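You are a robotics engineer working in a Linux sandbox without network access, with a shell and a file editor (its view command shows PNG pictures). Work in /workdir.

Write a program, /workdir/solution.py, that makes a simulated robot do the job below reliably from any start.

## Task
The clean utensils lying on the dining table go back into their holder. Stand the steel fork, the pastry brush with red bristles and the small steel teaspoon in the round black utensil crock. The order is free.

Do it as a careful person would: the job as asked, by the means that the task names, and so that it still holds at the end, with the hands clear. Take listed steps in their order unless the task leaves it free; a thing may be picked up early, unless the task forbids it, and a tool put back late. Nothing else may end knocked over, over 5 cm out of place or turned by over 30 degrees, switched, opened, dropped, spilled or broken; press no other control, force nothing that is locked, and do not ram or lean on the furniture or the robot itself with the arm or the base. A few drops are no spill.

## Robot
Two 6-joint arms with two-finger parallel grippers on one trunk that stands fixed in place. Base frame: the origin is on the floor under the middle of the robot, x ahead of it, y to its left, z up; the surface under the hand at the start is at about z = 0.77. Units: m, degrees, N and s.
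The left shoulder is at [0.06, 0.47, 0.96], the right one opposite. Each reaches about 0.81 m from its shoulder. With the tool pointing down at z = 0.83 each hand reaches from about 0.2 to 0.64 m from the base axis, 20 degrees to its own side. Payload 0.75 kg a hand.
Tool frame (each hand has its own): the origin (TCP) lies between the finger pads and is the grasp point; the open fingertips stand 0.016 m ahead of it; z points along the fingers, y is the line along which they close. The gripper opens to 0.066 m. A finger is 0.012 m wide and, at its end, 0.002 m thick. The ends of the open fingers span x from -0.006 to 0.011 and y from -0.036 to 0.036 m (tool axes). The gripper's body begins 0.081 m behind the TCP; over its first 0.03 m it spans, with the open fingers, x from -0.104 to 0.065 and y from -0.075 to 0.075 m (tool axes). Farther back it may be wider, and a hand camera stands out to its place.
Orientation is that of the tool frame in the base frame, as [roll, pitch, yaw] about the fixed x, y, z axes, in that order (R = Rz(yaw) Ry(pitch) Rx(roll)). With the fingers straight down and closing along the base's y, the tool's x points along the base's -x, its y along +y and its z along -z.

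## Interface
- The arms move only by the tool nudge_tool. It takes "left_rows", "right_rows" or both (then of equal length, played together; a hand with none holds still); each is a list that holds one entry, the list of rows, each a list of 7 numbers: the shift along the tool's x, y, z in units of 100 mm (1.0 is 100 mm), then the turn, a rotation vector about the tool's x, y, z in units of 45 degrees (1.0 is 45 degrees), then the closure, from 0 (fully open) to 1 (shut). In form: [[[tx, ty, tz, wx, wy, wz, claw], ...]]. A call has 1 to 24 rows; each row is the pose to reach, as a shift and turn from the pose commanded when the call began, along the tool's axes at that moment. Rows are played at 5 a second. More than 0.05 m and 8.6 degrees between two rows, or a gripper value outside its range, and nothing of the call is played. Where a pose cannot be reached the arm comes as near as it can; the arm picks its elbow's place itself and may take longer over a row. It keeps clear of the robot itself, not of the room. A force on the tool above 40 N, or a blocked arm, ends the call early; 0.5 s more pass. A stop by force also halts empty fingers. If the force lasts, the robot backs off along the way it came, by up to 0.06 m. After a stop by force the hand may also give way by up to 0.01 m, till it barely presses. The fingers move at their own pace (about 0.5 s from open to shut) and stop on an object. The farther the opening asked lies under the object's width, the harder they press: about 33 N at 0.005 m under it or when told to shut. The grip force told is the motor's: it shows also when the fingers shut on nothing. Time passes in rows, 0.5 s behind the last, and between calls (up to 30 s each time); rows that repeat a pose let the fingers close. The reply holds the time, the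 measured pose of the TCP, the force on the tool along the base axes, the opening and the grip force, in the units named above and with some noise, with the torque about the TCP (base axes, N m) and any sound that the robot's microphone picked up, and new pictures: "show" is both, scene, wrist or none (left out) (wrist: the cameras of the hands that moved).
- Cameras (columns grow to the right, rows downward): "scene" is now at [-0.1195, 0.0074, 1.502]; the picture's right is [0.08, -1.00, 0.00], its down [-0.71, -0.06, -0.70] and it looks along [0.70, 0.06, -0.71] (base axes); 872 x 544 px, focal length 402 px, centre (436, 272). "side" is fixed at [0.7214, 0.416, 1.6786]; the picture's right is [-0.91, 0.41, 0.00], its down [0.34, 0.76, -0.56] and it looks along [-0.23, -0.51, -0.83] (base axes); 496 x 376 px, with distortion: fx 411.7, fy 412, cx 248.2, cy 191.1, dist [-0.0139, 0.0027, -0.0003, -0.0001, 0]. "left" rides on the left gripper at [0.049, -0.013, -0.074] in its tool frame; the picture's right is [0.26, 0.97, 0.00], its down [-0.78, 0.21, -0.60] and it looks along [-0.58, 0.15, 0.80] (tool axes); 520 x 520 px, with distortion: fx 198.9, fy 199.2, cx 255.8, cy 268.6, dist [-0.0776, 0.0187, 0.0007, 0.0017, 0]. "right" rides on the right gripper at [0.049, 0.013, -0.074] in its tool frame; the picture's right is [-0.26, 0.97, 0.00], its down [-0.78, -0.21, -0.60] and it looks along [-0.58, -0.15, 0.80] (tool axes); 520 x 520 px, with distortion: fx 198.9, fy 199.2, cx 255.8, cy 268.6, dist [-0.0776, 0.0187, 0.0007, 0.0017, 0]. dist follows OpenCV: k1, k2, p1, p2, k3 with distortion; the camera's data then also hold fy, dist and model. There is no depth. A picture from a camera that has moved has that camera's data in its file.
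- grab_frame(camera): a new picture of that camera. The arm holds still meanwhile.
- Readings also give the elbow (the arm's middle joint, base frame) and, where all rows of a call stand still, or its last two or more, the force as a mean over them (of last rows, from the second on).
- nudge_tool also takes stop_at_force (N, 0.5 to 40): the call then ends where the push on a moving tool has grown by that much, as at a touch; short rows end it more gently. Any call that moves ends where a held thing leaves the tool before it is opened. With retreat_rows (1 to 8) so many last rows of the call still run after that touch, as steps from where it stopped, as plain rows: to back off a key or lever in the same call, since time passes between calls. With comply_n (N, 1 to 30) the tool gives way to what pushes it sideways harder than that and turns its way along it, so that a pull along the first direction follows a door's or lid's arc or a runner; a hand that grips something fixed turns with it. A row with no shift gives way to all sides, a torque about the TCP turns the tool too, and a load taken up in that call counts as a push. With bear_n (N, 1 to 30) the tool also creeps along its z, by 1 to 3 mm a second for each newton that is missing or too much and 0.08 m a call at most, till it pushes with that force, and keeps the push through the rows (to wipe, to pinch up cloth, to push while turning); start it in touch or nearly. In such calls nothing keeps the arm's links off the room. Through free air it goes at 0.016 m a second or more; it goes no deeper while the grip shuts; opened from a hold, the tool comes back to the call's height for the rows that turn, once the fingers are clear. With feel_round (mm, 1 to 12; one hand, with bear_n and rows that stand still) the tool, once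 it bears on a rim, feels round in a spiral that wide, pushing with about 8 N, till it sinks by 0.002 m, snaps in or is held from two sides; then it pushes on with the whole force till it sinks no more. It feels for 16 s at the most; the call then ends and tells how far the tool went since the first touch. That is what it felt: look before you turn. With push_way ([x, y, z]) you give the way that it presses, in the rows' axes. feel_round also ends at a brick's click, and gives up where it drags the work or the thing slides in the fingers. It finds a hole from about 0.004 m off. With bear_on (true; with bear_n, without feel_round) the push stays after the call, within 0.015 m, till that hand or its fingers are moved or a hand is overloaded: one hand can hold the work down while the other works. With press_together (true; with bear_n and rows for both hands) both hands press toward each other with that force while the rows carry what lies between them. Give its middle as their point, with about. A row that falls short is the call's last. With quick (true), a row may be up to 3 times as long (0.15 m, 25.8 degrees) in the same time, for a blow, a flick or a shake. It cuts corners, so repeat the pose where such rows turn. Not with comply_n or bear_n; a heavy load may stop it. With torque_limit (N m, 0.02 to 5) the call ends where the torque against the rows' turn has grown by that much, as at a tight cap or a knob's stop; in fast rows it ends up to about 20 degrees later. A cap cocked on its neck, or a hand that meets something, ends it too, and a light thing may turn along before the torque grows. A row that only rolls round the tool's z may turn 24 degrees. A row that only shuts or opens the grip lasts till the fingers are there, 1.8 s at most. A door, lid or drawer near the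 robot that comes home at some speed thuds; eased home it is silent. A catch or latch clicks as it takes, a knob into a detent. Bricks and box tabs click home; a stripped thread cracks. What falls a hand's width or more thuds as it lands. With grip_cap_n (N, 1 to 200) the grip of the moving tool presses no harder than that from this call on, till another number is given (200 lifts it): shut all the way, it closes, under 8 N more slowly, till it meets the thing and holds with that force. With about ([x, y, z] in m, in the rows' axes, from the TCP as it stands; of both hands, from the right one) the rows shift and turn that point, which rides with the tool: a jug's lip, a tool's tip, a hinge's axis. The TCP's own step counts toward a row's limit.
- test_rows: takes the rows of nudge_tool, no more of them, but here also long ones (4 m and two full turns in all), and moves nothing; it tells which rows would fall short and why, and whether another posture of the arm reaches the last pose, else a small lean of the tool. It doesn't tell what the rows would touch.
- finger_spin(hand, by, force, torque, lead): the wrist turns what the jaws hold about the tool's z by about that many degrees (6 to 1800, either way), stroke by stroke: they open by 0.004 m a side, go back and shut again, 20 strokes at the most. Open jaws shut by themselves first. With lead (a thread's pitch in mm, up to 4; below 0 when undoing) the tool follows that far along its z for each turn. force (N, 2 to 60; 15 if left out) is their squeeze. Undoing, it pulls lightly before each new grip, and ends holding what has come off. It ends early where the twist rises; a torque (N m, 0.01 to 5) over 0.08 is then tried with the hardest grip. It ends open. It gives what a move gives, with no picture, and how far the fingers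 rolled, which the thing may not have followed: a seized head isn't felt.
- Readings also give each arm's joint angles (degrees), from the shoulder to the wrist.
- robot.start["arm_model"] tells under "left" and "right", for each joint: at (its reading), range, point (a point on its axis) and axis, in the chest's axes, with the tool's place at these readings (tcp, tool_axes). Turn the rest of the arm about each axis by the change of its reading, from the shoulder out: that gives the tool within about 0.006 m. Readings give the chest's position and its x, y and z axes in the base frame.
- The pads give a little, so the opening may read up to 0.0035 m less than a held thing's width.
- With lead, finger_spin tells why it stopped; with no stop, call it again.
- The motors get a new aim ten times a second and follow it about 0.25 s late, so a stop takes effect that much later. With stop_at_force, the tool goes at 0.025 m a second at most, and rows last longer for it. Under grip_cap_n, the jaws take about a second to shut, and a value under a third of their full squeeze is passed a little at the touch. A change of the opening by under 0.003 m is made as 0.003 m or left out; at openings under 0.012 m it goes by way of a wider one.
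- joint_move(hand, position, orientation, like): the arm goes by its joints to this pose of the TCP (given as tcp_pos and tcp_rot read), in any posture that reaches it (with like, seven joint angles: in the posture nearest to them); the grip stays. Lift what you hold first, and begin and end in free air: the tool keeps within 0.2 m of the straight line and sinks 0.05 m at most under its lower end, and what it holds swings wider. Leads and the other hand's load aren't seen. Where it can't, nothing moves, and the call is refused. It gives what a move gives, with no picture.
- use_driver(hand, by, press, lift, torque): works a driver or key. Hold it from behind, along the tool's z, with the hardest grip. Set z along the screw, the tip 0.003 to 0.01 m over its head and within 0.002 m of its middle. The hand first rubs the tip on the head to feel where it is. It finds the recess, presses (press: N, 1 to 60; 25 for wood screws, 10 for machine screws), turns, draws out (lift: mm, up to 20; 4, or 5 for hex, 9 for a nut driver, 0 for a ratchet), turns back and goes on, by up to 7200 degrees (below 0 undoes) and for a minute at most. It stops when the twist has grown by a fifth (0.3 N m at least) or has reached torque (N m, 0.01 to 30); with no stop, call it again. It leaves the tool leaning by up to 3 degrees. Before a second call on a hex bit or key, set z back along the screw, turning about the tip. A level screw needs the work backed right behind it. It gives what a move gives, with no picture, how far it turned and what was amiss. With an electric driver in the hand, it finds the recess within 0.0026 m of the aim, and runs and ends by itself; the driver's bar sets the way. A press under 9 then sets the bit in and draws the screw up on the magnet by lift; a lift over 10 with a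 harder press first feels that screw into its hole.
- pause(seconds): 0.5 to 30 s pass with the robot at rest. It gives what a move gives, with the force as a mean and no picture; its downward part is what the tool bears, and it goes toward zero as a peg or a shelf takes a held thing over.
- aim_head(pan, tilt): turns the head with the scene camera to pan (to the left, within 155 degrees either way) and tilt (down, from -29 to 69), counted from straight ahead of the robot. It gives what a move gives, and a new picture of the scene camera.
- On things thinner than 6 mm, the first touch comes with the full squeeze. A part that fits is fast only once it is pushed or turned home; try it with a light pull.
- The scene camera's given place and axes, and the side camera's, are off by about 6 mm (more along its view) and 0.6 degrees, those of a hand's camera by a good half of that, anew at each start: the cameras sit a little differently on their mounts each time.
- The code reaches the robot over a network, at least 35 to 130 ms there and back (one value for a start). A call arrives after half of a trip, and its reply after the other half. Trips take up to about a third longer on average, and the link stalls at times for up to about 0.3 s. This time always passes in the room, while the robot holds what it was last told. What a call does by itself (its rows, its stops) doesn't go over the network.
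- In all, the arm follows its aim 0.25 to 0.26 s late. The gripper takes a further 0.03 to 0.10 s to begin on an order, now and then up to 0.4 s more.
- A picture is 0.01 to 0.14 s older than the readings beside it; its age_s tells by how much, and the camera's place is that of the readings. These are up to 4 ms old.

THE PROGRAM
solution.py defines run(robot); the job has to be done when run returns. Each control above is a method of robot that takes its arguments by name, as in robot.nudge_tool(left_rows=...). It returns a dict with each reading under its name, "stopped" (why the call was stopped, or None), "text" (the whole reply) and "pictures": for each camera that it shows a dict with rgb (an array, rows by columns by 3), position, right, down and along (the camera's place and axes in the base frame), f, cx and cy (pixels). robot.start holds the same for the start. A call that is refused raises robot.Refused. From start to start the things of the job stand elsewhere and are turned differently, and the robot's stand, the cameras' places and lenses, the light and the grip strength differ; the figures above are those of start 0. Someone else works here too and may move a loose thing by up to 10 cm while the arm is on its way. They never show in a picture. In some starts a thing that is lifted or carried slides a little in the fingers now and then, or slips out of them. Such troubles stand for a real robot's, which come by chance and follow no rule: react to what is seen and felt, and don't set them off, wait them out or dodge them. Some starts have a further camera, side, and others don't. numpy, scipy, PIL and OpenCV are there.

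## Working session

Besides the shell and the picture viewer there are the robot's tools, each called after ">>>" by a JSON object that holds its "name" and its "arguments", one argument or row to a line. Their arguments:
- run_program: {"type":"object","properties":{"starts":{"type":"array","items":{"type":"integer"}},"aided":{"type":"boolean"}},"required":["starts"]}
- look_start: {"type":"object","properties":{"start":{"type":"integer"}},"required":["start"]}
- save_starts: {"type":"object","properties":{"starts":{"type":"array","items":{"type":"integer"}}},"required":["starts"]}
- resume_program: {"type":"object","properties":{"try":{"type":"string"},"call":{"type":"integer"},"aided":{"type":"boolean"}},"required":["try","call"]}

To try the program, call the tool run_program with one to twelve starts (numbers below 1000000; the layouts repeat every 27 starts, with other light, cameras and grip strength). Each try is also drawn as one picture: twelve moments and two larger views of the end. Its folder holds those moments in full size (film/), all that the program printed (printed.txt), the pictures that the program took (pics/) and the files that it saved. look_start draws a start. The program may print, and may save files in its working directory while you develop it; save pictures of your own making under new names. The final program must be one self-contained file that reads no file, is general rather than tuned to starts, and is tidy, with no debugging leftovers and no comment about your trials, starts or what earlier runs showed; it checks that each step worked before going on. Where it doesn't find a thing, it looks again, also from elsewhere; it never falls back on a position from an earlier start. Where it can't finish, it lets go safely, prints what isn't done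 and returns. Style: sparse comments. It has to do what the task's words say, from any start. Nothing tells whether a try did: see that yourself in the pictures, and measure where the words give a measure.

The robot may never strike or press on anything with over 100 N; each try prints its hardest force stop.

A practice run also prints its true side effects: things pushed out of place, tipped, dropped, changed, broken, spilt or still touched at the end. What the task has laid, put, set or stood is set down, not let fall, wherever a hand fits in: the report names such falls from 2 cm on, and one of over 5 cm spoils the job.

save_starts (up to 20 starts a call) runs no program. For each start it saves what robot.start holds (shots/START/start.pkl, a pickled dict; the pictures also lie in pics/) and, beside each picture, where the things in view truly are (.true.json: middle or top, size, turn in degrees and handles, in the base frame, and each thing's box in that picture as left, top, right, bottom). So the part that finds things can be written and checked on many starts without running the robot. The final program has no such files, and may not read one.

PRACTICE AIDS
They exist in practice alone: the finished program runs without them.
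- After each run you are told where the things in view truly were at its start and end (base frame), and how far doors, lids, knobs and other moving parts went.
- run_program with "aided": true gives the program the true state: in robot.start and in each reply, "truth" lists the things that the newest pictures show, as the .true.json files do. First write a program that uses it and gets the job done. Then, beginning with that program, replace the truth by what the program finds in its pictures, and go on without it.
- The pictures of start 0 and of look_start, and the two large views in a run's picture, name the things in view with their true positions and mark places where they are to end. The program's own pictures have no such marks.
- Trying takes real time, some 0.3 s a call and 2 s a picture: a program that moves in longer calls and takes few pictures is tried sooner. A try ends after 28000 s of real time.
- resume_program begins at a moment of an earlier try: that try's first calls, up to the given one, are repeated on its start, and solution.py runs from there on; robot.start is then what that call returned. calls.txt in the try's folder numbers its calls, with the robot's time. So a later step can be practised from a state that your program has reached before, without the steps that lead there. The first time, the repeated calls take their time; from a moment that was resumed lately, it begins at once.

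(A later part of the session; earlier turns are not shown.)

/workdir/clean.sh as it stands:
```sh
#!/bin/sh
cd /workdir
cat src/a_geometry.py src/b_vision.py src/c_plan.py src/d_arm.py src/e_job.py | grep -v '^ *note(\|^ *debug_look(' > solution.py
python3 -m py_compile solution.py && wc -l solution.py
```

```bash
cd /workdir; cp -r src old/v024_src; ./clean.sh; python3 tmp/unused.py; awk 'length>120' solution.py | wc -l; grep -n "truth\|open(\|pickle\|note\|debug" solution.py; sed -n '/    def stand/,/    def advance/p' solution.py; grep -n "#" solution.py
```

```text
1259 solution.py
unused def run
undefined set()
0
    def stand(self, step):
        arm, room = self.pick(step.grasp, step.angles), self.room
        room.crock = self.crock_for_hand()
        name, way, rise = arm.load.hold.name, self.way_in(arm), 0.0

        def level(share):
            return lowered(way, share) + rise * UP

        self.travel(arm, way.top, 0.7)
        if self.crock_moved():
            way = self.way_in(arm)
            self.travel(arm, way.top, 0.7)
        try:
            for shares in ([0.35, 0.6], [0.6, 0.8, 0.87]):
                arm.move([level(share) for share in shares], 0.4)
                rim = find_rim(arm.look(), room.crock)
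                if rim is not None:
                    ahead = np.sign(way.pose[4]) * unit(way.pose[3])
                    room.crock = (self.crock_for_hand() + rim[:2] - 0.007 * ahead) / 2
                    rise, way = np.clip(rim[2] - RIM, -0.006, 0.008), self.way_in(arm, way.pose)
                elif shares[-1] == 0.6 and self.crock_moved():
                    raise Trouble("the crock has been moved")
            for tries_left in (2, 1, 0):
                arm.settle(level(0.87))
                if arm.pose[2] > level(0.87)[2] + 0.0075:
                    room.blocked.append(way.foot)
                    raise Trouble("it catches on the crock")
                arm.move([level(1)], 0.15, False)
                arm.check_load()
                if arm.pose[2] < level(1)[2] + 0.015 or not tries_left:
                    break
                # It rests on one of the others.
                room.blocked.append(way.foot)
                arm.move([level(0.78)], 0.3, False)
                way = self.way_in(arm, way.pose)
                arm.move([level(0.78), level(0.87)], 0.3)
            arm.let_go(0.011)
            self.todo.remove(name)
        finally:
            if not arm.load or arm.width < 0.003:
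                room.standing[name] = way
            arm.move([level(0) if arm.load else arm.pose + 0.1 * UP], 0.4, False)

    def advance(self, name):
24:# Scores of an outline in a picture.
27:# inset and balance: from the handle's end to the grips for standing it and for a level carry.
175:# inset: from the handle's end to the pinch; angle: from the fingers' direction forward to the head.
437:    # Lying across the view, its apparent size tells its range; lying along it, the handle's end is what counts.
457:    # Glare may hide all but the handle's end.
565:# top: the pose above the mouth; foot and upper: where the utensil's ends come to rest, from the crock's axis.
567:# The share of its fall by which the foot of a leaning utensil skips on towards the wall.
597:    # A long one's foot strays the way the fingers point; a short one's skips farther when it leans towards the hand.
617:    # A utensil can only droop the way the fingers point, so it enters a little to the other side of the axis.
650:# slack: how far aside the open fingers may come down without landing on the utensil.
677:        # Steeply tilted fingertips hold too little of the thin handle to keep its weight from turning it.
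727:# spot: where the fingertips come down, along and across the utensil from its middle.
771:# taker is None if the grasping hand stands the utensil itself; angles are those of the hand that comes last.
910:            # Near full reach friction alone trips the rows' force limit; a short joint move gets past that.
1192:                # It rests on one of the others.
```

>>> {"name": "run_program", "arguments": {
  "starts": [600,601,602,603,604,605,606,607,608,609,610,611]
}}

```text
start 600: the program ran to its end; ended at 358 s after 155 calls; force stops 0; side effects: none; picture: runs/041_start600/film.png
truly, at the start (base frame, m): teaspoon middle [0.658, 0.212, 0.772], turned -67.0 degrees; utensil crock middle [0.723, -0.258, 0.855], turned -31.0 degrees; pastry brush middle [0.621, 0.066, 0.776], turned 160.0 degrees; fork middle [0.415, -0.026, 0.772], turned 86.0 degrees
truly, at the end (base frame, m): teaspoon middle [0.749, -0.229, 0.836], turned -144.0 degrees; utensil crock middle [0.723, -0.258, 0.855], turned -31.0 degrees; pastry brush middle [0.681, -0.242, 0.875], turned -28.0 degrees; fork middle [0.754, -0.278, 0.86], turned 172.0 degrees
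pastry brush: it is no longer there
The teaspoon, the fork and the pastry brush are in the crock.

start 601: the program ran to its end; ended at 341 s after 152 calls; force stops 0; side effects: none; picture: runs/041_start601/film.png
truly, at the start (base frame, m): teaspoon middle [0.501, 0.113, 0.772], turned 125.0 degrees; utensil crock middle [0.617, -0.31, 0.855], turned -102.0 degrees; pastry brush middle [0.551, 0.009, 0.776], turned 176.0 degrees; fork middle [0.47, -0.109, 0.772], turned -25.0 degrees
truly, at the end (base frame, m): teaspoon middle [0.625, -0.273, 0.835], turned -104.0 degrees; utensil crock middle [0.617, -0.311, 0.855], turned -102.0 degrees; pastry brush middle [0.634, -0.305, 0.864], turned -138.0 degrees; fork middle [0.631, -0.36, 0.863], turned 160.0 degrees
teaspoon: it is no longer there
The teaspoon, the fork and the pastry brush are in the crock.

start 602: the program ran to its end; ended at 248 s after 122 calls; force stops 0; side effects: none; picture: runs/041_start602/film.png
truly, at the start (base frame, m): teaspoon middle [0.579, 0.228, 0.772], turned -16.0 degrees; utensil crock middle [0.69, -0.077, 0.855], turned -67.0 degrees; pastry brush middle [0.551, 0.075, 0.776], turned -96.0 degrees; fork middle [0.457, -0.088, 0.772], turned 96.0 degrees
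truly, at the end (base frame, m): teaspoon middle [0.649, -0.068, 0.836], turned -35.0 degrees; utensil crock middle [0.69, -0.077, 0.855], turned -67.0 degrees; pastry brush middle [0.665, -0.038, 0.876], turned -13.0 degrees; fork middle [0.709, -0.12, 0.864], turned -114.0 degrees
The teaspoon, the fork and the pastry brush are in the crock.

start 603: the program ran to its end; ended at 315 s after 153 calls; force stops 0; side effects: none; picture: runs/041_start603/film.png
truly, at the start (base frame, m): teaspoon middle [0.617, 0.299, 0.772], turned -56.0 degrees; utensil crock middle [0.696, -0.192, 0.855], turned -139.0 degrees; pastry brush middle [0.505, 0.102, 0.776], turned 8.0 degrees; fork middle [0.43, -0.036, 0.772], turned 16.0 degrees
truly, at the end (base frame, m): teaspoon middle [0.737, -0.182, 0.837], turned -161.0 degrees; utensil crock middle [0.696, -0.192, 0.855], turned -139.0 degrees; pastry brush middle [0.671, -0.23, 0.875], turned 62.0 degrees; fork middle [0.695, -0.155, 0.859], turned -117.0 degrees
teaspoon: stopped in row 8 (left hand): the held thing left the tool
The teaspoon, the fork and the pastry brush are in the crock.

start 604: the program ran to its end; ended at 262 s after 126 calls; force stops 0; side effects: none; picture: runs/041_start604/film.png
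truly, at the start (base frame, m): teaspoon middle [0.479, 0.272, 0.772], turned 56.0 degrees; utensil crock middle [0.529, -0.232, 0.855], turned -11.0 degrees; pastry brush middle [0.558, 0.084, 0.776], turned 64.0 degrees; fork middle [0.437, -0.064, 0.772], turned 10.0 degrees
truly, at the end (base frame, m): teaspoon middle [0.546, -0.27, 0.836], turned 123.0 degrees; utensil crock middle [0.529, -0.232, 0.855], turned -12.0 degrees; pastry brush middle [0.574, -0.227, 0.875], turned 144.0 degrees; fork middle [0.524, -0.182, 0.862], turned -138.0 degrees
teaspoon: the fingers missed it
The teaspoon, the fork and the pastry brush are in the crock.

start 605: the program ran to its end; ended at 301 s after 138 calls; force stops 0; side effects: none; picture: runs/041_start605/film.png
truly, at the start (base frame, m): teaspoon middle [0.409, 0.139, 0.772], turned -172.0 degrees; utensil crock middle [0.457, -0.147, 0.855], turned -90.0 degrees; pastry brush middle [0.442, 0.055, 0.776], turned -2.0 degrees; fork middle [0.46, -0.017, 0.772], turned 177.0 degrees
truly, at the end (base frame, m): teaspoon middle [0.427, -0.114, 0.837], turned -32.0 degrees; utensil crock middle [0.457, -0.147, 0.855], turned -90.0 degrees; pastry brush middle [0.495, -0.158, 0.874], turned 172.0 degrees; fork middle [0.457, -0.104, 0.861], turned -88.0 degrees
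The teaspoon, the fork and the pastry brush are in the crock.

start 606: the program ran to its end; ended at 231 s after 113 calls; force stops 0; side effects: none; picture: runs/041_start606/film.png
truly, at the start (base frame, m): teaspoon middle [0.686, 0.251, 0.772], turned 55.0 degrees; utensil crock middle [0.613, -0.056, 0.855], turned 168.0 degrees; pastry brush middle [0.49, 0.214, 0.776], turned -27.0 degrees; fork middle [0.41, 0.118, 0.772], turned -176.0 degrees
truly, at the end (base frame, m): teaspoon middle [0.633, -0.022, 0.836], turned -125.0 degrees; utensil crock middle [0.613, -0.056, 0.855], turned 168.0 degrees; pastry brush middle [0.587, -0.015, 0.875], turned -80.0 degrees; fork middle [0.564, -0.065, 0.863], turned -6.0 degrees
The teaspoon, the fork and the pastry brush are in the crock.

start 607: the program ran to its end; ended at 538 s after 251 calls; force stops 0; side effects: none; picture: runs/041_start607/film.png
truly, at the start (base frame, m): teaspoon middle [0.545, 0.216, 0.772], turned 21.0 degrees; utensil crock middle [0.594, -0.265, 0.855], turned 123.0 degrees; pastry brush middle [0.648, 0.107, 0.776], turned -161.0 degrees; fork middle [0.608, -0.063, 0.772], turned -153.0 degrees
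truly, at the end (base frame, m): teaspoon middle [0.616, -0.293, 0.834], turned 121.0 degrees; utensil crock middle [0.594, -0.265, 0.855], turned 123.0 degrees; pastry brush middle [0.589, -0.306, 0.874], turned 119.0 degrees; fork middle [0.599, -0.212, 0.863], turned -136.0 degrees
teaspoon: the fingers missed it
pastry brush: it catches on the crock
The teaspoon, the fork and the pastry brush are in the crock.

start 608: the program ran to its end; ended at 237 s after 118 calls; force stops 0; side effects: none; picture: runs/041_start608/film.png
truly, at the start (base frame, m): teaspoon middle [0.528, 0.146, 0.772], turned -173.0 degrees; utensil crock middle [0.587, -0.323, 0.855], turned 159.0 degrees; pastry brush middle [0.433, -0.031, 0.776], turned -32.0 degrees; fork middle [0.594, -0.153, 0.772], turned 16.0 degrees
truly, at the end (base frame, m): teaspoon middle [0.588, -0.279, 0.838], turned -101.0 degrees; utensil crock middle [0.587, -0.323, 0.855], turned 159.0 degrees; pastry brush middle [0.569, -0.355, 0.871], turned 115.0 degrees; fork middle [0.612, -0.359, 0.862], turned 143.0 degrees
The teaspoon, the fork and the pastry brush are in the crock.

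start 609: the program ran to its end; ended at 315 s after 153 calls; force stops 0; side effects: none; picture: runs/041_start609/film.png
truly, at the start (base frame, m): teaspoon middle [0.539, 0.095, 0.772], turned 86.0 degrees; utensil crock middle [0.516, -0.356, 0.855], turned 89.0 degrees; pastry brush middle [0.609, -0.041, 0.776], turned 177.0 degrees; fork middle [0.43, -0.151, 0.772], turned -89.0 degrees
truly, at the end (base frame, m): teaspoon middle [0.493, -0.319, 0.837], turned -53.0 degrees; utensil crock middle [0.516, -0.356, 0.855], turned 89.0 degrees; pastry brush middle [0.531, -0.397, 0.875], turned 143.0 degrees; fork middle [0.541, -0.329, 0.86], turned -122.0 degrees
pastry brush: stopped in row 8 (right hand): the held thing left the tool
The teaspoon, the fork and the pastry brush are in the crock.

start 610: the program ran to its end; ended at 412 s after 192 calls; force stops 0; side effects: none; picture: runs/041_start610/film.png
truly, at the start (base frame, m): teaspoon middle [0.486, 0.235, 0.772], turned 1.0 degrees; utensil crock middle [0.741, -0.221, 0.855], turned 22.0 degrees; pastry brush middle [0.678, 0.135, 0.776], turned 156.0 degrees; fork middle [0.453, 0.068, 0.772], turned 69.0 degrees
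truly, at the end (base frame, m): teaspoon middle [0.783, -0.233, 0.837], turned 142.0 degrees; utensil crock middle [0.741, -0.221, 0.855], turned 22.0 degrees; pastry brush middle [0.727, -0.27, 0.876], turned 55.0 degrees; fork middle [0.706, -0.216, 0.859], turned -9.0 degrees
teaspoon: stopped in row 8 (right hand): the held thing left the tool
pastry brush: it catches on the crock
The teaspoon, the fork and the pastry brush are in the crock.

start 611: the program ran to its end; ended at 323 s after 141 calls; force stops 0; side effects: none; picture: runs/041_start611/film.png
truly, at the start (base frame, m): teaspoon middle [0.708, 0.308, 0.772], turned 71.0 degrees; utensil crock middle [0.657, -0.135, 0.855], turned 13.0 degrees; pastry brush middle [0.476, 0.15, 0.776], turned 172.0 degrees; fork middle [0.473, 0.013, 0.772], turned 67.0 degrees
truly, at the end (base frame, m): teaspoon middle [0.772, 0.314, 0.772], turned 82.0 degrees; utensil crock middle [0.657, -0.135, 0.855], turned 13.0 degrees; pastry brush middle [0.624, -0.17, 0.876], turned 66.0 degrees; fork middle [0.673, -0.1, 0.86], turned -136.0 degrees
teaspoon: it is no longer there
Not done: the teaspoon still lies on the table.
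```

```bash
cd /workdir; ls; ls runs | tail -15; cat runs/041_start611/printed.txt; cat runs/041_start611/calls.txt | tail -40
```

```text
__pycache__
build.sh
clean.sh
dev
mont.py
old
pics
runs
shots
solution.py
src
start0
summ.py
tmp
040_start70010
040_start70011
040_start70012
041_start600
041_start601
041_start602
041_start603
041_start604
041_start605
041_start606
041_start607
041_start608
041_start609
041_start610
041_start611
teaspoon: it is no longer there
Not done: the teaspoon still lies on the table.
102 233.4 s nudge_tool
103 234.6 s nudge_tool
104 235.6 s nudge_tool
105 235.7 s grab_frame
106 237.4 s nudge_tool
107 239.7 s nudge_tool
108 244.6 s nudge_tool
109 249.0 s nudge_tool
110 253.4 s nudge_tool
111 258.0 s nudge_tool
112 258.1 s grab_frame
113 261.6 s nudge_tool
114 261.7 s grab_frame
115 264.2 s nudge_tool
116 264.3 s grab_frame
117 266.5 s nudge_tool
118 269.5 s nudge_tool
119 270.9 s nudge_tool
120 274.1 s nudge_tool
121 277.9 s nudge_tool
122 281.6 s nudge_tool
123 282.4 s joint_move
124 283.5 s aim_head
125 292.0 s nudge_tool
126 292.1 s grab_frame
127 296.2 s nudge_tool
128 296.3 s grab_frame
129 298.1 s nudge_tool
130 299.9 s nudge_tool
131 302.3 s nudge_tool
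132 303.5 s nudge_tool
133 304.8 s nudge_tool
134 306.0 s nudge_tool
135 307.1 s nudge_tool
136 310.3 s nudge_tool
137 313.5 s nudge_tool
138 315.7 s nudge_tool
139 320.6 s nudge_tool
140 321.5 s joint_move
141 322.6 s aim_head
```

```bash
cd /workdir; cat src/e_job.py; ls runs/041_start611 runs/041_start611/pics
```

```text
class Job:
    def __init__(self, robot):
        self.robot, self.room, self.crock = robot, None, None
        self.surveyed, self.offsets, self.doubted = {}, [], []
        self.arms = {hand: Arm(robot, hand) for hand in SIDE}
        self.todo, self.tries, self.sought = list(KINDS), dict.fromkeys(KINDS, 0), set()

    def travel(self, arm, goal, pace=1.0):
        hold = arm.load.hold if arm.load else None
        arm.follow(route(self.room, arm.hand, arm.pose, goal, max(arm.opening, arm.width), hold), pace)

    def clear_hands(self):
        """Put back whatever is still held and take both hands out of the way."""
        for arm in self.arms.values():
            if arm.load and arm.width > 0.003:
                self.lay_down(arm, arm.load.pose)
            arm.load = None
            if arm.pose[2] < 0.84:
                arm.grip(max(arm.opening, 0.03))
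                arm.move([arm.pose + 0.05 * UP], 0.5)
            rest = np.array([0.27, -0.45 * SIDE[arm.hand], 1.12, 0, 0, 0])
            if norm(arm.pose[:3] - rest[:3]) > 0.02:
                if self.room:
                    self.travel(arm, rest)
                arm.rest_at(rest)

    def survey(self):
        for pan, tilt in ((0, 47), (-20, 38), (20, 38)):
            view = self.robot.aim_head(pan=pan, tilt=tilt)["pictures"]["scene"]
            self.crock, score = find_crock(view, (0.62, 0), (0.28, 0.56))
            if score > CROCK_SHOWS:
                break
        else:
            raise Trouble("the crock is not to be seen")
        room = self.room = self.room or Room(find_table(view))
        bottle = find_bottle(view, room)
        room.crock, room.bottle = self.crock, room.bottle if bottle is None else bottle
        room.lying = find_utensils(view, room, (0.55, room.middle), 0.5, self.todo)
        self.surveyed = dict(room.lying)
        self.todo = [name for name in KINDS if name in self.todo or name in room.lying]
        note("survey", room.crock, room.lying, score)

    def search(self, name):
        """Look for a utensil with the hands' cameras: on both sides of the crock, then over the open table."""
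        room = self.room
        away = np.arctan2(room.crock[1], room.crock[0])
        spots = [room.crock + 0.08 * unit(away) + 0.16 * unit(away + side * np.pi / 2) for side in (1, -1)]
        for spot in spots + [np.array([0.55, room.middle + y]) for y in (0.2, -0.2)]:
            arm = self.arms["left" if spot[1] > 0.05 else "right"]
            heading = bearing(arm.hand, spot)
            arm.opening = FULL_OPENING
            self.travel(arm, within_reach(arm.hand, poses(spot - 0.03 * unit(heading), 1.1, heading, 20 * DEG)))
            found = find_utensils(arm.look(), room, spot, 0.25, self.todo)
            note("search", spot, found)
            self.clear_hands()
            if name in found:
                room.lying[name] = found[name]
                return
        self.sought.add(name)

    def sight(self, arm, name, pose):
        """Come over the utensil and find it with the hand's camera."""
        room, expected = self.room, self.room.lying[name].middle
        arm.opening = FULL_OPENING
        self.travel(arm, pose + 0.09 * UP)
        seen = find_utensils(arm.look(), room, expected, 0.07, self.todo).get(name)
        note("sight", seen)
        if seen is None:
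            room.misses.append(expected)
            raise Trouble("it is not where it was seen")
        room.shift(np.clip(seen.middle - expected, -0.02, 0.02))
        room.lying[name] = seen

    def look_closely(self, arm, name, by_end, table=TABLE):
        """Refine the utensil's place, if enough of it shows; False if nothing does."""
        best = refine(arm.look(), name, self.room.lying[name], table, by_end)
        note("closely", best)
        if best.score > PART_SHOWS:
            self.room.lying[name] = best
        return best.score > GONE

    def close_in(self, arm, name, pose, by_end=False):
        """Come close and see that it is still there; as glare can hide it, each place is doubted only once."""
        place = self.room.lying[name].middle
        arm.move([pose + 0.07 * UP, pose + 0.03 * UP], 0.4)
        if not self.look_closely(arm, name, by_end) and all(norm(place - xy) > 0.015 for xy in self.doubted):
            self.doubted.append(place)
            raise Trouble("it is no longer there")

    def rake(self, name, step):
        arm = self.arms[step.hand]

        def goal():
            thing = self.room.lying[name]
            return table_poses(thing.middle + turn(2, thing.yaw)[:2, :2] @ step.spot, *step.pose[3:5])

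        self.sight(arm, name, step.pose)
        self.close_in(arm, name, goal())
        arm.grip(0)
        arm.settle(goal() + 0.018 * UP)
        arm.touch_down(goal())
        start = arm.pose - 0.005 * UP
        arm.move([start, start + [*step.stroke, 0, 0, 0, 0]], 0.2, False)
        arm.move([arm.pose + 0.08 * UP], 0.5, False)

    def refit(self, grasp, angles):
        """The grasp on the utensil as it is now seen that is most like this one."""
        def change(other):
            difference = other.pose - grasp.pose
            return np.abs(wrap(difference[3:])).sum() / (8 * DEG) + norm(difference[:2]) / 0.03

        options = grasps(self.room, grasp.hand, grasp.hold.name, self.room.lying[grasp.hold.name], angles)
        best = min(options, key=lambda option: option.cost + change(option), default=None)
        if best is None or change(best) > 6 or best.cost > grasp.cost + 6:
            raise Trouble("it cannot be taken as planned")
        note("refit", best)
        return best

    def pick(self, grasp, angles):
        """Take the utensil, aiming with the hand's camera."""
        arm, room, name = self.arms[grasp.hand], self.room, grasp.hold.name
        kind, by_end = KINDS[name], angles is not CARRY_ANGLES
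        self.sight(arm, name, grasp.pose)
        grasp = self.refit(grasp, angles)
        arm.opening = grasp.opening
        self.close_in(arm, name, grasp.pose, by_end)
        grasp = self.refit(grasp, angles)
        goal, inset, arm.opening = grasp.pose, grasp.hold.inset, grasp.opening
        for _ in range(3):
            arm.settle(goal + 0.018 * UP)
            arm.touch_down(goal)
            self.look_closely(arm, name, by_end, TABLE + min(arm.pose[2] - goal[2], 0.005))
            thing = room.lying[name]
            goal = table_poses(thing.middle + (inset - kind.length / 2) * unit(thing.yaw), goal[3], goal[4])
            ahead, aside = (arm.pose[:2] - goal[:2]) @ turn(2, thing.yaw)[:2, :2]
            note("touch", ahead, aside, arm.pose[2] - goal[2])
            astride = abs(aside) < max(0.6 * grasp.slack, 0.004)
            if astride and -max(0.004, 0.3 * inset) < ahead < max(0.007, 0.3 * inset):
                break
            arm.move([arm.pose + 0.018 * UP], 0.3, False)
        else:
            raise Trouble("the fingers do not come down beside it")
        arm.grip(0)
        if not 0.003 < arm.width < max(kind.widths) + 0.008:
            room.misses.append(room.lying[name].middle)
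            raise Trouble("the fingers missed it")
        arm.load = grasp._replace(hold=Hold(name, inset + ahead, np.sign(grasp.hold.angle) * np.pi / 2 - arm.pose[4]))
        if name in self.surveyed and norm(offset := thing.middle - self.surveyed[name].middle) < 0.03:
            self.offsets.append(offset)
        room.misses.clear()
        self.sought.clear()
        arm.move([arm.pose + 0.04 * UP], 0.4, False)
        arm.check_load()
        return arm

    def lay_down(self, arm, goal):
        self.travel(arm, goal + 0.04 * UP, 0.6)
        arm.check_load()
        arm.touch_down(goal)
        arm.let_go(0.026)
        arm.move([arm.pose + 0.07 * UP], 0.5)

    def relay(self, step):
        """Lay the utensil where it can be taken by the end of its handle."""
        arm = self.pick(step.grasp, CARRY_ANGLES)
        goal = staging(self.room, arm.load, step.taker, step.angles)[1]
        if goal is None:
            raise Trouble("there is no free place to lay it")
        self.lay_down(arm, goal)

    def crock_for_hand(self):
        """The crock's place, corrected by how the head's camera has misjudged the utensils picked so far."""
        return self.crock + [-0.005, 0] + 0.7 * np.median(self.offsets or [[0, 0]], 0)

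    def crock_moved(self):
        crock, score = find_crock(self.robot.grab_frame(camera="scene")["pictures"]["scene"], self.crock, (0.13, 0.13))
        note("crock", crock, score)
        moved = score > CROCK_SHOWS and norm(crock - self.crock) > 0.012
        if moved:
            self.crock = crock
            self.room.crock = self.crock_for_hand()
        return moved

    def way_in(self, arm, like=None):
        way = release(self.room, arm.hand, arm.load.hold, like)
        if way is None:
            raise Trouble("there is no way into the crock")
        note("release", way, arm.load.hold)
        return way

    def stand(self, step):
        arm, room = self.pick(step.grasp, step.angles), self.room
        room.crock = self.crock_for_hand()
        name, way, rise = arm.load.hold.name, self.way_in(arm), 0.0

        def level(share):
            return lowered(way, share) + rise * UP

        self.travel(arm, way.top, 0.7)
        if self.crock_moved():
            way = self.way_in(arm)
            self.travel(arm, way.top, 0.7)
        try:
            for shares in ([0.35, 0.6], [0.6, 0.8, 0.87]):
                arm.move([level(share) for share in shares], 0.4)
                rim = find_rim(arm.look(), room.crock)
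                note("rim", rim)
                if rim is not None:
                    ahead = np.sign(way.pose[4]) * unit(way.pose[3])
                    room.crock = (self.crock_for_hand() + rim[:2] - 0.007 * ahead) / 2
                    rise, way = np.clip(rim[2] - RIM, -0.006, 0.008), self.way_in(arm, way.pose)
                elif shares[-1] == 0.6 and self.crock_moved():
                    raise Trouble("the crock has been moved")
            for tries_left in (2, 1, 0):
                arm.settle(level(0.87))
                if arm.pose[2] > level(0.87)[2] + 0.0075:
                    room.blocked.append(way.foot)
                    raise Trouble("it catches on the crock")
                arm.move([level(1)], 0.15, False)
                arm.check_load()
                if arm.pose[2] < level(1)[2] + 0.015 or not tries_left:
                    break
                # It rests on one of the others.
                room.blocked.append(way.foot)
                arm.move([level(0.78)], 0.3, False)
                way = self.way_in(arm, way.pose)
                arm.move([level(0.78), level(0.87)], 0.3)
            debug_look(arm)
            arm.let_go(0.011)
            self.todo.remove(name)
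        finally:
            if not arm.load or arm.width < 0.003:
                room.standing[name] = way
            arm.move([level(0) if arm.load else arm.pose + 0.1 * UP], 0.4, False)

    def advance(self, name):
        """Take the next step with this utensil; False if there is none."""
        room = self.room
        if name not in room.lying and name not in self.sought:
            self.search(name)
        if name not in room.lying:
            return False
        room.standing.pop(name, None)
        step = plan(room, name)
        note("plan", step and step._replace(**{"angles": None} if isinstance(step, Plan) else {}))
        if isinstance(step, Rake):
            self.tries[name] += 1
            room.failed.append(step.pose)
            self.rake(name, step)
        elif step:
            try:
                (self.relay if step.taker else self.stand)(step)
            except Trouble:
                room.failed.append(step.grasp.pose)
                raise
        return step is not None

    def step(self):
        """Go on with one of the utensils, putting off those that keep giving trouble."""
        for name in sorted(self.todo, key=lambda name: self.tries[name] // 4):
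            try:
                if self.tries[name] < 12 and self.advance(name):
                    return True
            except (Trouble, self.robot.Refused) as trouble:
                print(f"{name}: {str(trouble).split(';')[0]}")
                self.tries[name] += 1
                return True
        return False

    def report(self):
        for name in self.todo:
            if self.room and name in self.room.lying:
                print(f"Not done: the {name} still lies on the table.")
            elif self.room and name in self.room.standing:
                print(f"Not sure: the {name} slipped in the crock's mouth and is not on the table.")
            else:
                print(f"Not done: the {name} is not to be seen.")
        if not self.todo:
            print("The teaspoon, the fork and the pastry brush are in the crock.")


def run(robot):
    job = Job(robot)
    for steps_left in range(36, -3, -1):
        try:
            job.clear_hands()
            job.survey()
            if steps_left <= 0 or not job.step():
                break
        except (Trouble, robot.Refused) as trouble:
            print(str(trouble).split(";")[0])
    job.report()
runs/041_start611:
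calls.txt
film
film.png
pics
printed.txt
solution.py

runs/041_start611/pics:
000_left.json
000_left.png
000_right.json
000_right.png
000_scene.json
000_scene.png
000_side.json
000_side.png
003_scene.json
003_scene.png
006_left.json
006_left.png
008_left.json
008_left.png
015_scene.json
015_scene.png
018_left.json
018_left.png
020_left.json
020_left.png
035_scene.json
035_scene.png
038_left.json
038_left.png
040_left.json
040_left.png
058_scene.json
058_scene.png
061_right.json
061_right.png
063_right.json
063_right.png
069_right.json
069_right.png
079_scene.json
079_scene.png
081_right.json
081_right.png
082_scene.json
082_scene.png
084_right.json
084_right.png
093_scene.json
093_scene.png
096_left.json
096_left.png
098_left.json
098_left.png
105_left.json
105_left.png
122_scene.json
122_scene.png
124_right.json
124_right.png
127_right.json
127_right.png
132_right.json
132_right.png
141_scene.json
141_scene.png
143_right.json
143_right.png
145_right.json
145_right.png
154_scene.json
154_scene.png
156_left.json
156_left.png
158_left.json
158_left.png
173_scene.json
173_scene.png
```

```bash
cd /workdir; cat src/c_plan.py
```

```text
class Room:
    """What is known of the table and the things on it."""

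    def __init__(self, outline):
        self.outline, self.middle, self.crock, self.bottle = outline, outline[:, 1].mean(), None, None
        self.lying, self.standing, self.failed, self.misses, self.blocked = {}, {}, [], [], []

    def shift(self, by):
        """Take over the offset between two cameras' views of the same things."""
        self.crock, self.bottle = self.crock + by, None if self.bottle is None else self.bottle + by
        self.lying = {name: thing._replace(middle=thing.middle + by) for name, thing in self.lying.items()}

    def inside(self, xy):
        """Distance from the table's edge."""
        edge = np.roll(self.outline, -1, 0) - self.outline
        normal = np.column_stack([-edge[:, 1], edge[:, 0]]) / norm(edge)[:, None]
        return (xy @ normal.T - np.sum(normal * self.outline, 1)).min(-1)

    def gap_to_tall(self, points, crock=True):
        gap = np.ones(points.shape[:-1])
        if crock:
            top = max([RIM] + [FLOOR + KINDS[name].length for name in self.standing])
            gap = gap_to_cylinder(points, self.crock, CROCK_TOP + 0.2 * (top - RIM), top)
        if self.bottle is not None:
            gap = np.minimum(gap, gap_to_cylinder(points, self.bottle, BOTTLE_RADIUS, BOTTLE_TOP))
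        return gap

    def gap_to_lying(self, xy, but):
        gap = np.ones(xy.shape[:-1])
        for name, thing in self.lying.items():
            if name != but:
                kind, d = KINDS[name], xy - thing.middle
                along = np.clip(d @ unit(thing.yaw), -kind.length / 2, kind.length / 2)
                width = width_at(kind, along + kind.length / 2)
                gap = np.minimum(gap, norm(d - along[..., None] * unit(thing.yaw)) - width / 2)
        return gap

    def drop_risk(self, points):
        """How likely a thing that slips here is to go over the table's edge or to hit the bottle."""
        xy, spread = points[..., :2], 0.05 + 0.7 * np.minimum(points[..., 2] - TABLE, 0.18)
        risk = squeeze(self.inside(xy) / spread, 1, 0.3)
        return risk if self.bottle is None else risk + 0.4 * squeeze(norm(xy - self.bottle) / spread, 1, 0.3)

    def clearance(self, hand, q, opening, hold=None, crock=True):
        """Least distance of gripper, forearm and load from the tall things, the table and the trunk."""
        local = hull_points(opening, 0.045)
        points = placed(hand, q, local)
        tcp, R, elbow = forward(hand, q)
        forearm = np.linspace(elbow, tcp - WRIST * R[..., 2], 7, axis=-2)
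        gaps = [self.gap_to_tall(points, crock), self.gap_to_tall(forearm) - 0.035,
                points[..., local[:, 2] < -0.06, 2] - TABLE,
                np.maximum(points[..., 0] - TRUNK_FRONT, points[..., 2] - TRUNK_TOP - 0.03)]
        if hold:
            gaps.append(self.gap_to_tall(placed(hand, q, load_points(hold)), crock) - 0.012)
        return np.min([g.min(-1) for g in gaps], 0)


def squeeze(value, easy, tight):
    """Cost that rises from 0 at the easy value to 1 at the tight one."""
    return np.maximum((value - easy) / (tight - easy), 0) ** 2


def strain(hand, pose):
    """How awkward a pose is for the arm; infinite where it is out of reach."""
    q, reach = inverse(hand, pose), norm(wrist_offset(hand, pose))
    spare = np.minimum(q - JOINT_LOW, JOINT_HIGH - q)
    cost = squeeze(reach, 0.555, REACH) + squeeze(spare[..., 2:].min(-1), 20 * DEG, 4 * DEG)
    cost += squeeze(np.abs(q[..., 3]), 90 * DEG, 150 * DEG) + 0.3 * (q[..., 5] / np.pi) ** 2
    return np.where((reach < REACH - 0.002) & (spare.min(-1) > 2 * DEG), cost, np.inf)


# top: the pose above the mouth; foot and upper: where the utensil's ends come to rest, from the crock's axis.
Release = namedtuple("Release", "cost pose top foot upper")
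# The share of its fall by which the foot of a leaning utensil skips on towards the wall.
SKIP = 0.25


def lowered(way, share):
    """The pose at this share of the way down: straight through the mouth, then over to the foot's place."""
    aside = np.clip((share - 0.35) / 0.45, 0, 1)
    return way.top + (way.pose - way.top) * [aside, aside, share, 0, 0, 0]


def height_to_clear(room, pose, opening):
    """How much higher than these poses the hand must stay for the rim and the utensils that stand in the crock."""
    local = hull_points(opening, 0.013) - [0, 0, PINCH]
    points = pose[:, None, :3] + local[local[:, 2] > -0.155] @ np.swapaxes(tool_axes(pose), 1, 2)
    xy = points[..., :2] - room.crock
    below = RIM * (np.abs(norm(xy) - (MOUTH + CROCK_TOP) / 2) < 0.010)
    for name, other in room.standing.items():
        below = np.maximum(below, (FLOOR + KINDS[name].length) * (norm(xy - other.upper) < 0.025))
    return (below + 0.007 - points[..., 2]).max(-1, initial=0.003)


def release(room, hand, hold, like=None):
    """How to let the held utensil down into the crock, leaning towards a free part of the wall near its foot."""
    kind = KINDS[hold.name]
    drop, short = kind.length - hold.inset, kind.length < RIM - FLOOR
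    if short:
        slants, offsets, asides = (-17, -13, 13, 17), [0.006], [0]
    else:
        slants, offsets, asides = (-13, -9, 9, 13), (0.004, 0.014), np.linspace(-0.022, 0.022, 5)
    heading, slant, offset, aside = grid(np.arange(0, 360, 6) * DEG, np.array(slants) * DEG, offsets, asides)
    # A long one's foot strays the way the fingers point; a short one's skips farther when it leans towards the hand.
    offset = offset + (0.003 if short else -0.003) * np.sign(slant * hold.angle)
    wall, outward = unit(heading + np.pi * (slant > 0)), bearing(hand, room.crock)
    foot = offset[:, None] * wall + aside[:, None] * unit(heading + np.pi / 2)
    upper = foot + (np.sqrt(0.065 ** 2 - aside ** 2) - offset)[:, None] * wall
    held = foot + drop * np.abs(np.sin(slant))[:, None] * wall
    pose = poses(room.crock + held, FLOOR + drop * np.cos(slant), outward + wrap(heading - outward), slant - hold.angle)
    cost = (1.2 if short else 0.4) * (np.abs(slant) < slant.max()) + (aside / 0.028) ** 2 + 0.3 * (offset < 0.008)
    cost += 0.5 * squeeze(np.abs(pose[:, 4]), 60 * DEG, 85 * DEG)
    cost += 1.0 * (hold.angle < 0) if short else squeeze(norm(held) + kind.height / 2, 0.046, 0.058)
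    for name, other in room.standing.items():
        apart = norm(np.linspace(foot - other.foot, upper - other.upper, 4)).min(0)
        cost += (1.5 if name == "teaspoon" else 1) * squeeze(apart, 0.036, 0.018)
    cost += sum(3 * squeeze(norm(foot - spot), 0.025, 0.0) for spot in room.blocked)
    if like is not None:
        cost += (norm(wrap(pose[:, 3:] - like[3:])) / (15 * DEG)) ** 2 + (norm(pose[:, :2] - like[:2]) / 0.04) ** 2
    keep = np.flatnonzero(norm(wrist_offset(hand, pose)) < REACH + (0.01 if like is not None else -0.015))
    keep = keep[np.argsort(cost[keep])[:500]]
    pose, wall, foot, upper, cost = pose[keep], wall[keep], foot[keep], upper[keep], cost[keep]

    # A utensil can only droop the way the fingers point, so it enters a little to the other side of the axis.
    entry = (0.008 if short else 0.018) * np.sign(hold.angle) * unit(pose[:, 3])
    top = pose + np.pad(entry - foot, ((0, 0), (0, 4))) + (RIM + 0.035 - FLOOR) * UP
    stray = norm(placed(hand, inverse(hand, top - 0.035 * UP), load_points(hold))[:, -1, :2] - room.crock)
    fall = height_to_clear(room, pose, width_at(kind, hold.inset) + 0.012)
    pose[:, 2] += fall
    cost += strain(hand, pose) + (fall / 0.034) ** 2 + (3 if short else 1) * (fall > 0.05)
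    cost += (like is None) * squeeze(stray, 0.021, 0.036)
    for k in np.argsort(cost)[:20]:
        if np.isfinite(cost[k]) and fall[k] < 0.075 and (stray[k] < 0.042 or like is not None):
            path = glide(hand, [top[k], pose[k]])
            if smooth(path) and room.clearance(hand, path, 0.02, crock=False).min() > 0.02:
                return Release(cost[k], pose[k], top[k], foot[k] + SKIP * fall[k] * wall[k], upper[k])
    return None


def table_poses(xy, heading, tilt):
    """Poses in which the fingertips' lowest corners touch the table at xy."""
    ahead = 0.003 * np.clip(tilt / (20 * DEG), -1, 1)
    height = 0.002 * np.cos(tilt) + 0.006 * np.abs(np.sin(tilt))
    return poses(xy + ahead[..., None] * unit(heading), TABLE + height, heading, tilt)


def pinch_poses(xy, yaw, angle):
    """Poses that pinch a lying utensil at xy so that it is held at this angle to the fingers."""
    return table_poses(xy, yaw + np.pi * (angle < 0), np.sign(angle) * np.pi / 2 - angle)


def table_strain(hand, pose):
    cost = strain(hand, pose) + squeeze(norm(wrist_offset(hand, pose)), 0.56, 0.58)
    return cost + squeeze(pose[..., 4], 10 * DEG, 42 * DEG) + squeeze(pose[..., 4], -20 * DEG, -40 * DEG)


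# slack: how far aside the open fingers may come down without landing on the utensil.
Grasp = namedtuple("Grasp", "cost hand pose hold opening slack")
CARRY_ANGLES = {way * np.pi / 2 - tilt * DEG: 0.0 for way in (1, -1) for tilt in range(-35, 41, 5)}


def standing_angles(room, hand, name):
    """The angles of a hold at the handle's end in which this hand can stand the utensil, with the cost of that."""
    releases = {a: release(room, hand, Hold(name, KINDS[name].inset, a)) for a in CARRY_ANGLES if abs(a) < 86 * DEG}
    return {angle: found.cost for angle, found in releases.items() if found}


def grasps(room, hand, name, thing, angles):
    """Grasps at these angles, best first: at the handle's end, or anywhere and more askew if only to carry it."""
    kind, carry = KINDS[name], angles is CARRY_ANGLES
    insets = kind.balance * np.array([0.3, 0.65, 1.0, 1.35, 1.7, 2.1]) if carry else [kind.inset]
    skews = np.arange(-60, 61, 10) if carry else np.arange(-12, 13, 3)
    inset, angle, skew = grid(insets, list(angles), skews * DEG)
    xy = thing.middle + (inset - kind.length / 2)[:, None] * unit(thing.yaw)
    pose = pinch_poses(xy, thing.yaw + skew, angle)
    fingertip = 0.006 + 0.6 * kind.height * np.tan(np.abs(pose[:, 4]) + 0.3)
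    taken = width_at(kind, inset) / 2 + np.abs(np.sin(skew)) * fingertip
    opening = np.minimum(2 * (taken + 0.0115) / np.cos(skew), FULL_OPENING)
    slack = opening / 2 * np.cos(skew) - taken
    cost = table_strain(hand, pose) + [angles[a] for a in angle] + (skew / ((20 if carry else 8) * DEG)) ** 2
    cost += 2 * carry * (inset / kind.balance - 1) ** 2
    cost += 2 * squeeze(room.inside(xy), 0.025, 0.0) + squeeze(slack, 0.011, 0.007)
    if name == "fork" and not carry:
        # Steeply tilted fingertips hold too little of the thin handle to keep its weight from turning it.
        cost += 2 * squeeze(np.abs(pose[:, 4]), 14 * DEG, 25 * DEG)
    for other in room.failed:
        cost += 1.5 * (norm(pose[:, :2] - other[:2]) < 0.03) * (norm(wrap(pose[:, 3:] - other[3:])) < 15 * DEG)
    overhang = np.minimum(inset, kind.length - inset) - 1.5 * taken * np.abs(np.tan(skew))
    keep = np.flatnonzero(np.isfinite(cost) & (slack > 0.004) & (overhang > 0.01))
    keep = keep[np.argsort(cost[keep])[:600 if carry else 250]]
    inset, angle, skew, pose = inset[keep], angle[keep], skew[keep], pose[keep]
    opening, slack, cost = opening[keep], slack[keep], cost[keep]

    gap = np.min([room.clearance(hand, inverse(hand, pose + z * UP), 0.05) + z / 4 for z in (0, 0.08)], 0)
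    xy, outer = pose[:, None, :2], (opening / 2 + 0.006)[:, None] * unit(pose[:, 3] + np.pi / 2)
    jaws = xy + np.linspace(-1, 1, 5)[:, None] * outer[:, None]
    span = np.linspace(0, kind.length, 8) - inset[:, None]
    swept = np.hstack([xy + span[..., None] * unit(thing.yaw + share * skew)[:, None] for share in (0.5, 1)])
    cost += 2 * squeeze(gap, 0.04, 0.018) + squeeze(room.gap_to_lying(jaws, name).min(-1), 0.012, 0.0)
    cost += squeeze(room.gap_to_tall(np.insert(swept, 2, TABLE, -1)).min(-1), 0.02, 0.0)
    return [Grasp(cost[k], hand, pose[k], Hold(name, inset[k], angle[k]), opening[k], slack[k])
            for k in np.argsort(cost) if gap[k] > 0.012]


def staging(room, grasp, taker, angles):
    """Where a utensil held in this grasp is best laid for the taker: the cost and the hand's pose there."""
    name, inset, angle = grasp.hold
    kind = KINDS[name]
    x, y, yaw = grid(np.arange(0.34, 0.70, 0.02), np.arange(-0.46, 0.47, 0.02), np.arange(0, 360, 15) * DEG)
    xy = np.column_stack([x, y])
    pose = table_poses(xy, yaw + np.pi * (angle < 0), grasp.pose[4])
    cost = table_strain(grasp.hand, pose) + norm(xy - grasp.pose[:2]) / 0.4
    keep = np.isfinite(cost)
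    xy, yaw, pose, cost = xy[keep], yaw[keep], pose[keep], cost[keep]
    body = xy[:, None] + (np.linspace(0, kind.length, 8) - inset)[:, None] * unit(yaw)[:, None]
    edge, others = room.inside(body).min(1), room.gap_to_lying(body, name).min(1)
    tall = room.gap_to_tall(np.insert(body, 2, TABLE, -1)).min(1)
    cost += squeeze(edge, 0.08, 0.04) + squeeze(others, 0.055, 0.03) + squeeze(tall, 0.07, 0.04)
    keep = np.flatnonzero((edge > 0.025) & (others > 0.024) & (tall > 0.028))
    handle = body[keep, 0] + kind.inset * unit(yaw[keep])
    hoped = np.min([table_strain(taker, pinch_poses(handle, yaw[keep], a)) + extra for a, extra in angles.items()], 0)
    order = np.argsort(cost[keep] + hoped)[:400]
    keep, hoped = keep[order], hoped[order]
    gap = room.clearance(grasp.hand, inverse(grasp.hand, pose[keep]), 0.05)
    cost[keep] += np.where(gap > 0.015, 2 * squeeze(gap, 0.04, 0.018), np.inf)
    best = np.inf, None
    for bound, k in sorted(zip(cost[keep] + hoped, keep))[:80]:
        if bound < best[0]:
            for taken in grasps(room, taker, name, Lying(body[k].mean(0), yaw[k], 0), angles)[:1]:
                best = min(best, (cost[k] + taken.cost, pose[k]), key=lambda option: option[0])
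    return best


# spot: where the fingertips come down, along and across the utensil from its middle.
Rake = namedtuple("Rake", "cost hand pose spot stroke")


def crowding(room, name, middle, yaw):
    """How badly a utensil would lie there for taking it."""
    body = middle[..., None, :] + np.linspace(-0.5, 0.5, 7)[:, None] * KINDS[name].length * unit(yaw)[..., None, :]
    tall = room.gap_to_tall(np.insert(body, 2, TABLE, -1))
    reach = np.min([norm(middle - shoulder(hand)[:2]) for hand in SIDE], 0)
    cost = 3 * squeeze(tall, 0.12, 0.04).mean(-1) + squeeze(tall.min(-1), 0.015, 0.0) + squeeze(reach, 0.55, 0.62)
    edge, others = room.inside(body).min(-1), room.gap_to_lying(body, name).min(-1)
    return cost + squeeze(edge, 0.06, 0.02) + squeeze(others, 0.025, 0.0)


def raking(room, name):
    """A stroke of the shut fingertips, behind the utensil or on it, out of a place where it is hard to grasp."""
    kind, thing = KINDS[name], room.lying[name]
    share, way, length, behind = grid(np.linspace(-0.42, 0.42, 7), np.arange(0, 360, 30) * DEG, (0.06, 0.1), (0, 1))
    width = width_at(kind, (share + 0.5) * kind.length)
    spot = np.column_stack([share * kind.length, -behind * np.sign(np.sin(way)) * (width / 2 + 0.013)])
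    doubt = np.where(behind, squeeze(np.abs(np.cos(way)), 0.4, 0.5), np.where(width > 0.018, 1.5, np.inf))
    start = thing.middle + spot @ turn(2, -thing.yaw)[:2, :2]
    way, yaw = thing.yaw + way, thing.yaw
    stroke = length[:, None] * unit(way)
    for _ in range(5):
        yaw = yaw + length / 6 * np.sin(way - yaw) * share / (kind.length * (share ** 2 + 0.08))
    gain = crowding(room, name, start + stroke - spot[:, :1] * unit(yaw), yaw)
    gain -= crowding(room, name, thing.middle, np.array(thing.yaw))
    useful = np.flatnonzero((gain < -0.3) & (doubt < 9))
    k, heading, tilt = grid(useful, np.arange(0, 360, 15) * DEG, np.array([-35, -20, 0, 20, 38, 48]) * DEG)
    first, last = table_poses(start[k], heading, tilt), table_poses(start[k] + stroke[k], heading, tilt)
    options = []
    for hand in SIDE:
        cost = gain[k] + table_strain(hand, first) + strain(hand, last) + doubt[k]
        cost += sum(1.5 * (norm(first[:, :2] - other[:2]) < 0.02) for other in room.failed)
        keep = np.flatnonzero(np.isfinite(cost))
        keep = keep[np.argsort(cost[keep])[:2000]]
        passed = np.array([first[keep] + 0.08 * UP, first[keep], last[keep]])
        gap = room.clearance(hand, inverse(hand, passed), 0.02).min(0)
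        cost[keep] += 2 * squeeze(gap, 0.04, 0.018)
        options += [Rake(cost[i], hand, first[i], spot[k[i]], stroke[k[i]]) for i in keep[gap > 0.01]]
    return min(options, key=lambda option: option.cost, default=None)


# taker is None if the grasping hand stands the utensil itself; angles are those of the hand that comes last.
Plan = namedtuple("Plan", "cost grasp taker angles")
RELAY_COST, TWO_RELAYS_COST = 2.0, 15.0


def plan(room, name):
    """The easiest next step for a utensil: to stand it, to lay it where it can be taken well, or to rake it free."""
    thing = room.lying[name]
    carries = {hand: grasps(room, hand, name, thing, CARRY_ANGLES) for hand in SIDE}
    easiest = min((found[0].cost for found in carries.values() if found), default=np.inf)
    if easiest > 7 and (rake := raking(room, name)) and rake.cost < easiest - 5:
        return rake
    takers = {hand: angles for hand in SIDE if (angles := standing_angles(room, hand, name))}
    plans = [Plan(grasp.cost, grasp, None, angles)
             for hand, angles in takers.items() for grasp in grasps(room, hand, name, thing, angles)[:1]]
    for hand, (taker, angles) in itertools.product(SIDE, takers.items()):
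        options = {}
        for grasp in carries[hand]:
            options.setdefault((grasp.hold.angle > 0, round(grasp.pose[4] / (25 * DEG))), grasp)
        for grasp in list(options.values())[:4]:
            if grasp.cost + RELAY_COST + min(angles.values()) < min([p.cost for p in plans], default=np.inf):
                cost = grasp.cost + RELAY_COST + staging(room, grasp, taker, angles)[0]
                plans.append(Plan(cost, grasp, taker, angles))
                if hand != taker and cost > TWO_RELAYS_COST:
                    cost = grasp.cost + TWO_RELAYS_COST + staging(room, grasp, taker, CARRY_ANGLES)[0]
                    plans.append(Plan(cost, grasp, taker, CARRY_ANGLES))
    return min((p for p in plans if np.isfinite(p.cost)), key=lambda p: p.cost, default=None)


def detours(room, hand, start, goal, loaded):
    """Joint paths from start to goal at several heights: direct, drawn in, or by way of the table's middle."""
    drawn_in = -unit(bearing(hand, np.array([start[:2], goal[:2]])))
    shifts = [0 * drawn_in, 0.08 * drawn_in, 0.16 * drawn_in]
    if loaded:
        shifts += [[share * ([0.58, room.middle] - start[:2]), [0, 0]] for share in (0.35, 0.7)]
    for height, shift in itertools.product((0.0, 0.82, 0.85, 0.9, 0.96, 1.02, 1.08, 1.14, 1.2), shifts):
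        vias = np.array([start, goal])
        vias[:, 2] = np.maximum(vias[:, 2], height)
        vias[:, :2] += shift
        for a, b in (vias, (vias[0], goal), (start, vias[1])):
            first, last = glide(hand, [start, a]), glide(hand, [b, goal])
            for middle in (glide(hand, [a, b]), swing(first[-1], last[0])):
                yield np.vstack([first, middle, last])


def route(room, hand, start, goal, opening, hold=None):
    """A joint path from start to goal with room to spare, which keeps a load over the table."""
    local = np.vstack([finger_solids(opening)[:, 0], *([load_points(hold)] if hold else [])])
    options = []
    for path in filter(smooth, detours(room, hand, start, goal, hold is not None)):
        points = placed(hand, path, local)
        low = points[..., 2].min(-1) - TABLE
        steps = norm(np.diff(points[:, [0, -1]], axis=0)).mean(1)
        cost = steps.sum() + 0.3 * squeeze(low.min(), min(0.035, low[0], low[-1]), 0.0)
        cost += 0.1 * squeeze(path[:, 4].min(), 25 * DEG, 14 * DEG)
        cost += 0.006 * np.minimum(squeeze(path[:, 2], 56 * DEG, 46 * DEG), 2).sum()
        if hold:
            cost += steps @ room.drop_risk(points[1:, [-8, -4]]).mean(1) / 0.15
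        if low.min() > min(0.015, low[0], low[-1]) - 0.003:
            options.append((cost, path))
    ends = min(0.045, room.clearance(hand, inverse(hand, np.array([start, goal])), opening, hold).min())
    best = np.inf, None
    for cost, path in sorted(options, key=lambda option: option[0]):
        if cost < best[0]:
            gap = room.clearance(hand, path[::2], opening, hold)
            cost += 0.5 * squeeze(gap, 0.055, 0.03).mean() + 0.3 * squeeze(gap.min(), ends, ends - 0.01)
            if gap.min() > min(0.012, ends - 0.004) and cost < best[0]:
                best = cost, path
    if best[1] is None:
        raise Trouble("no free way for the arm")
    return best[1]
```

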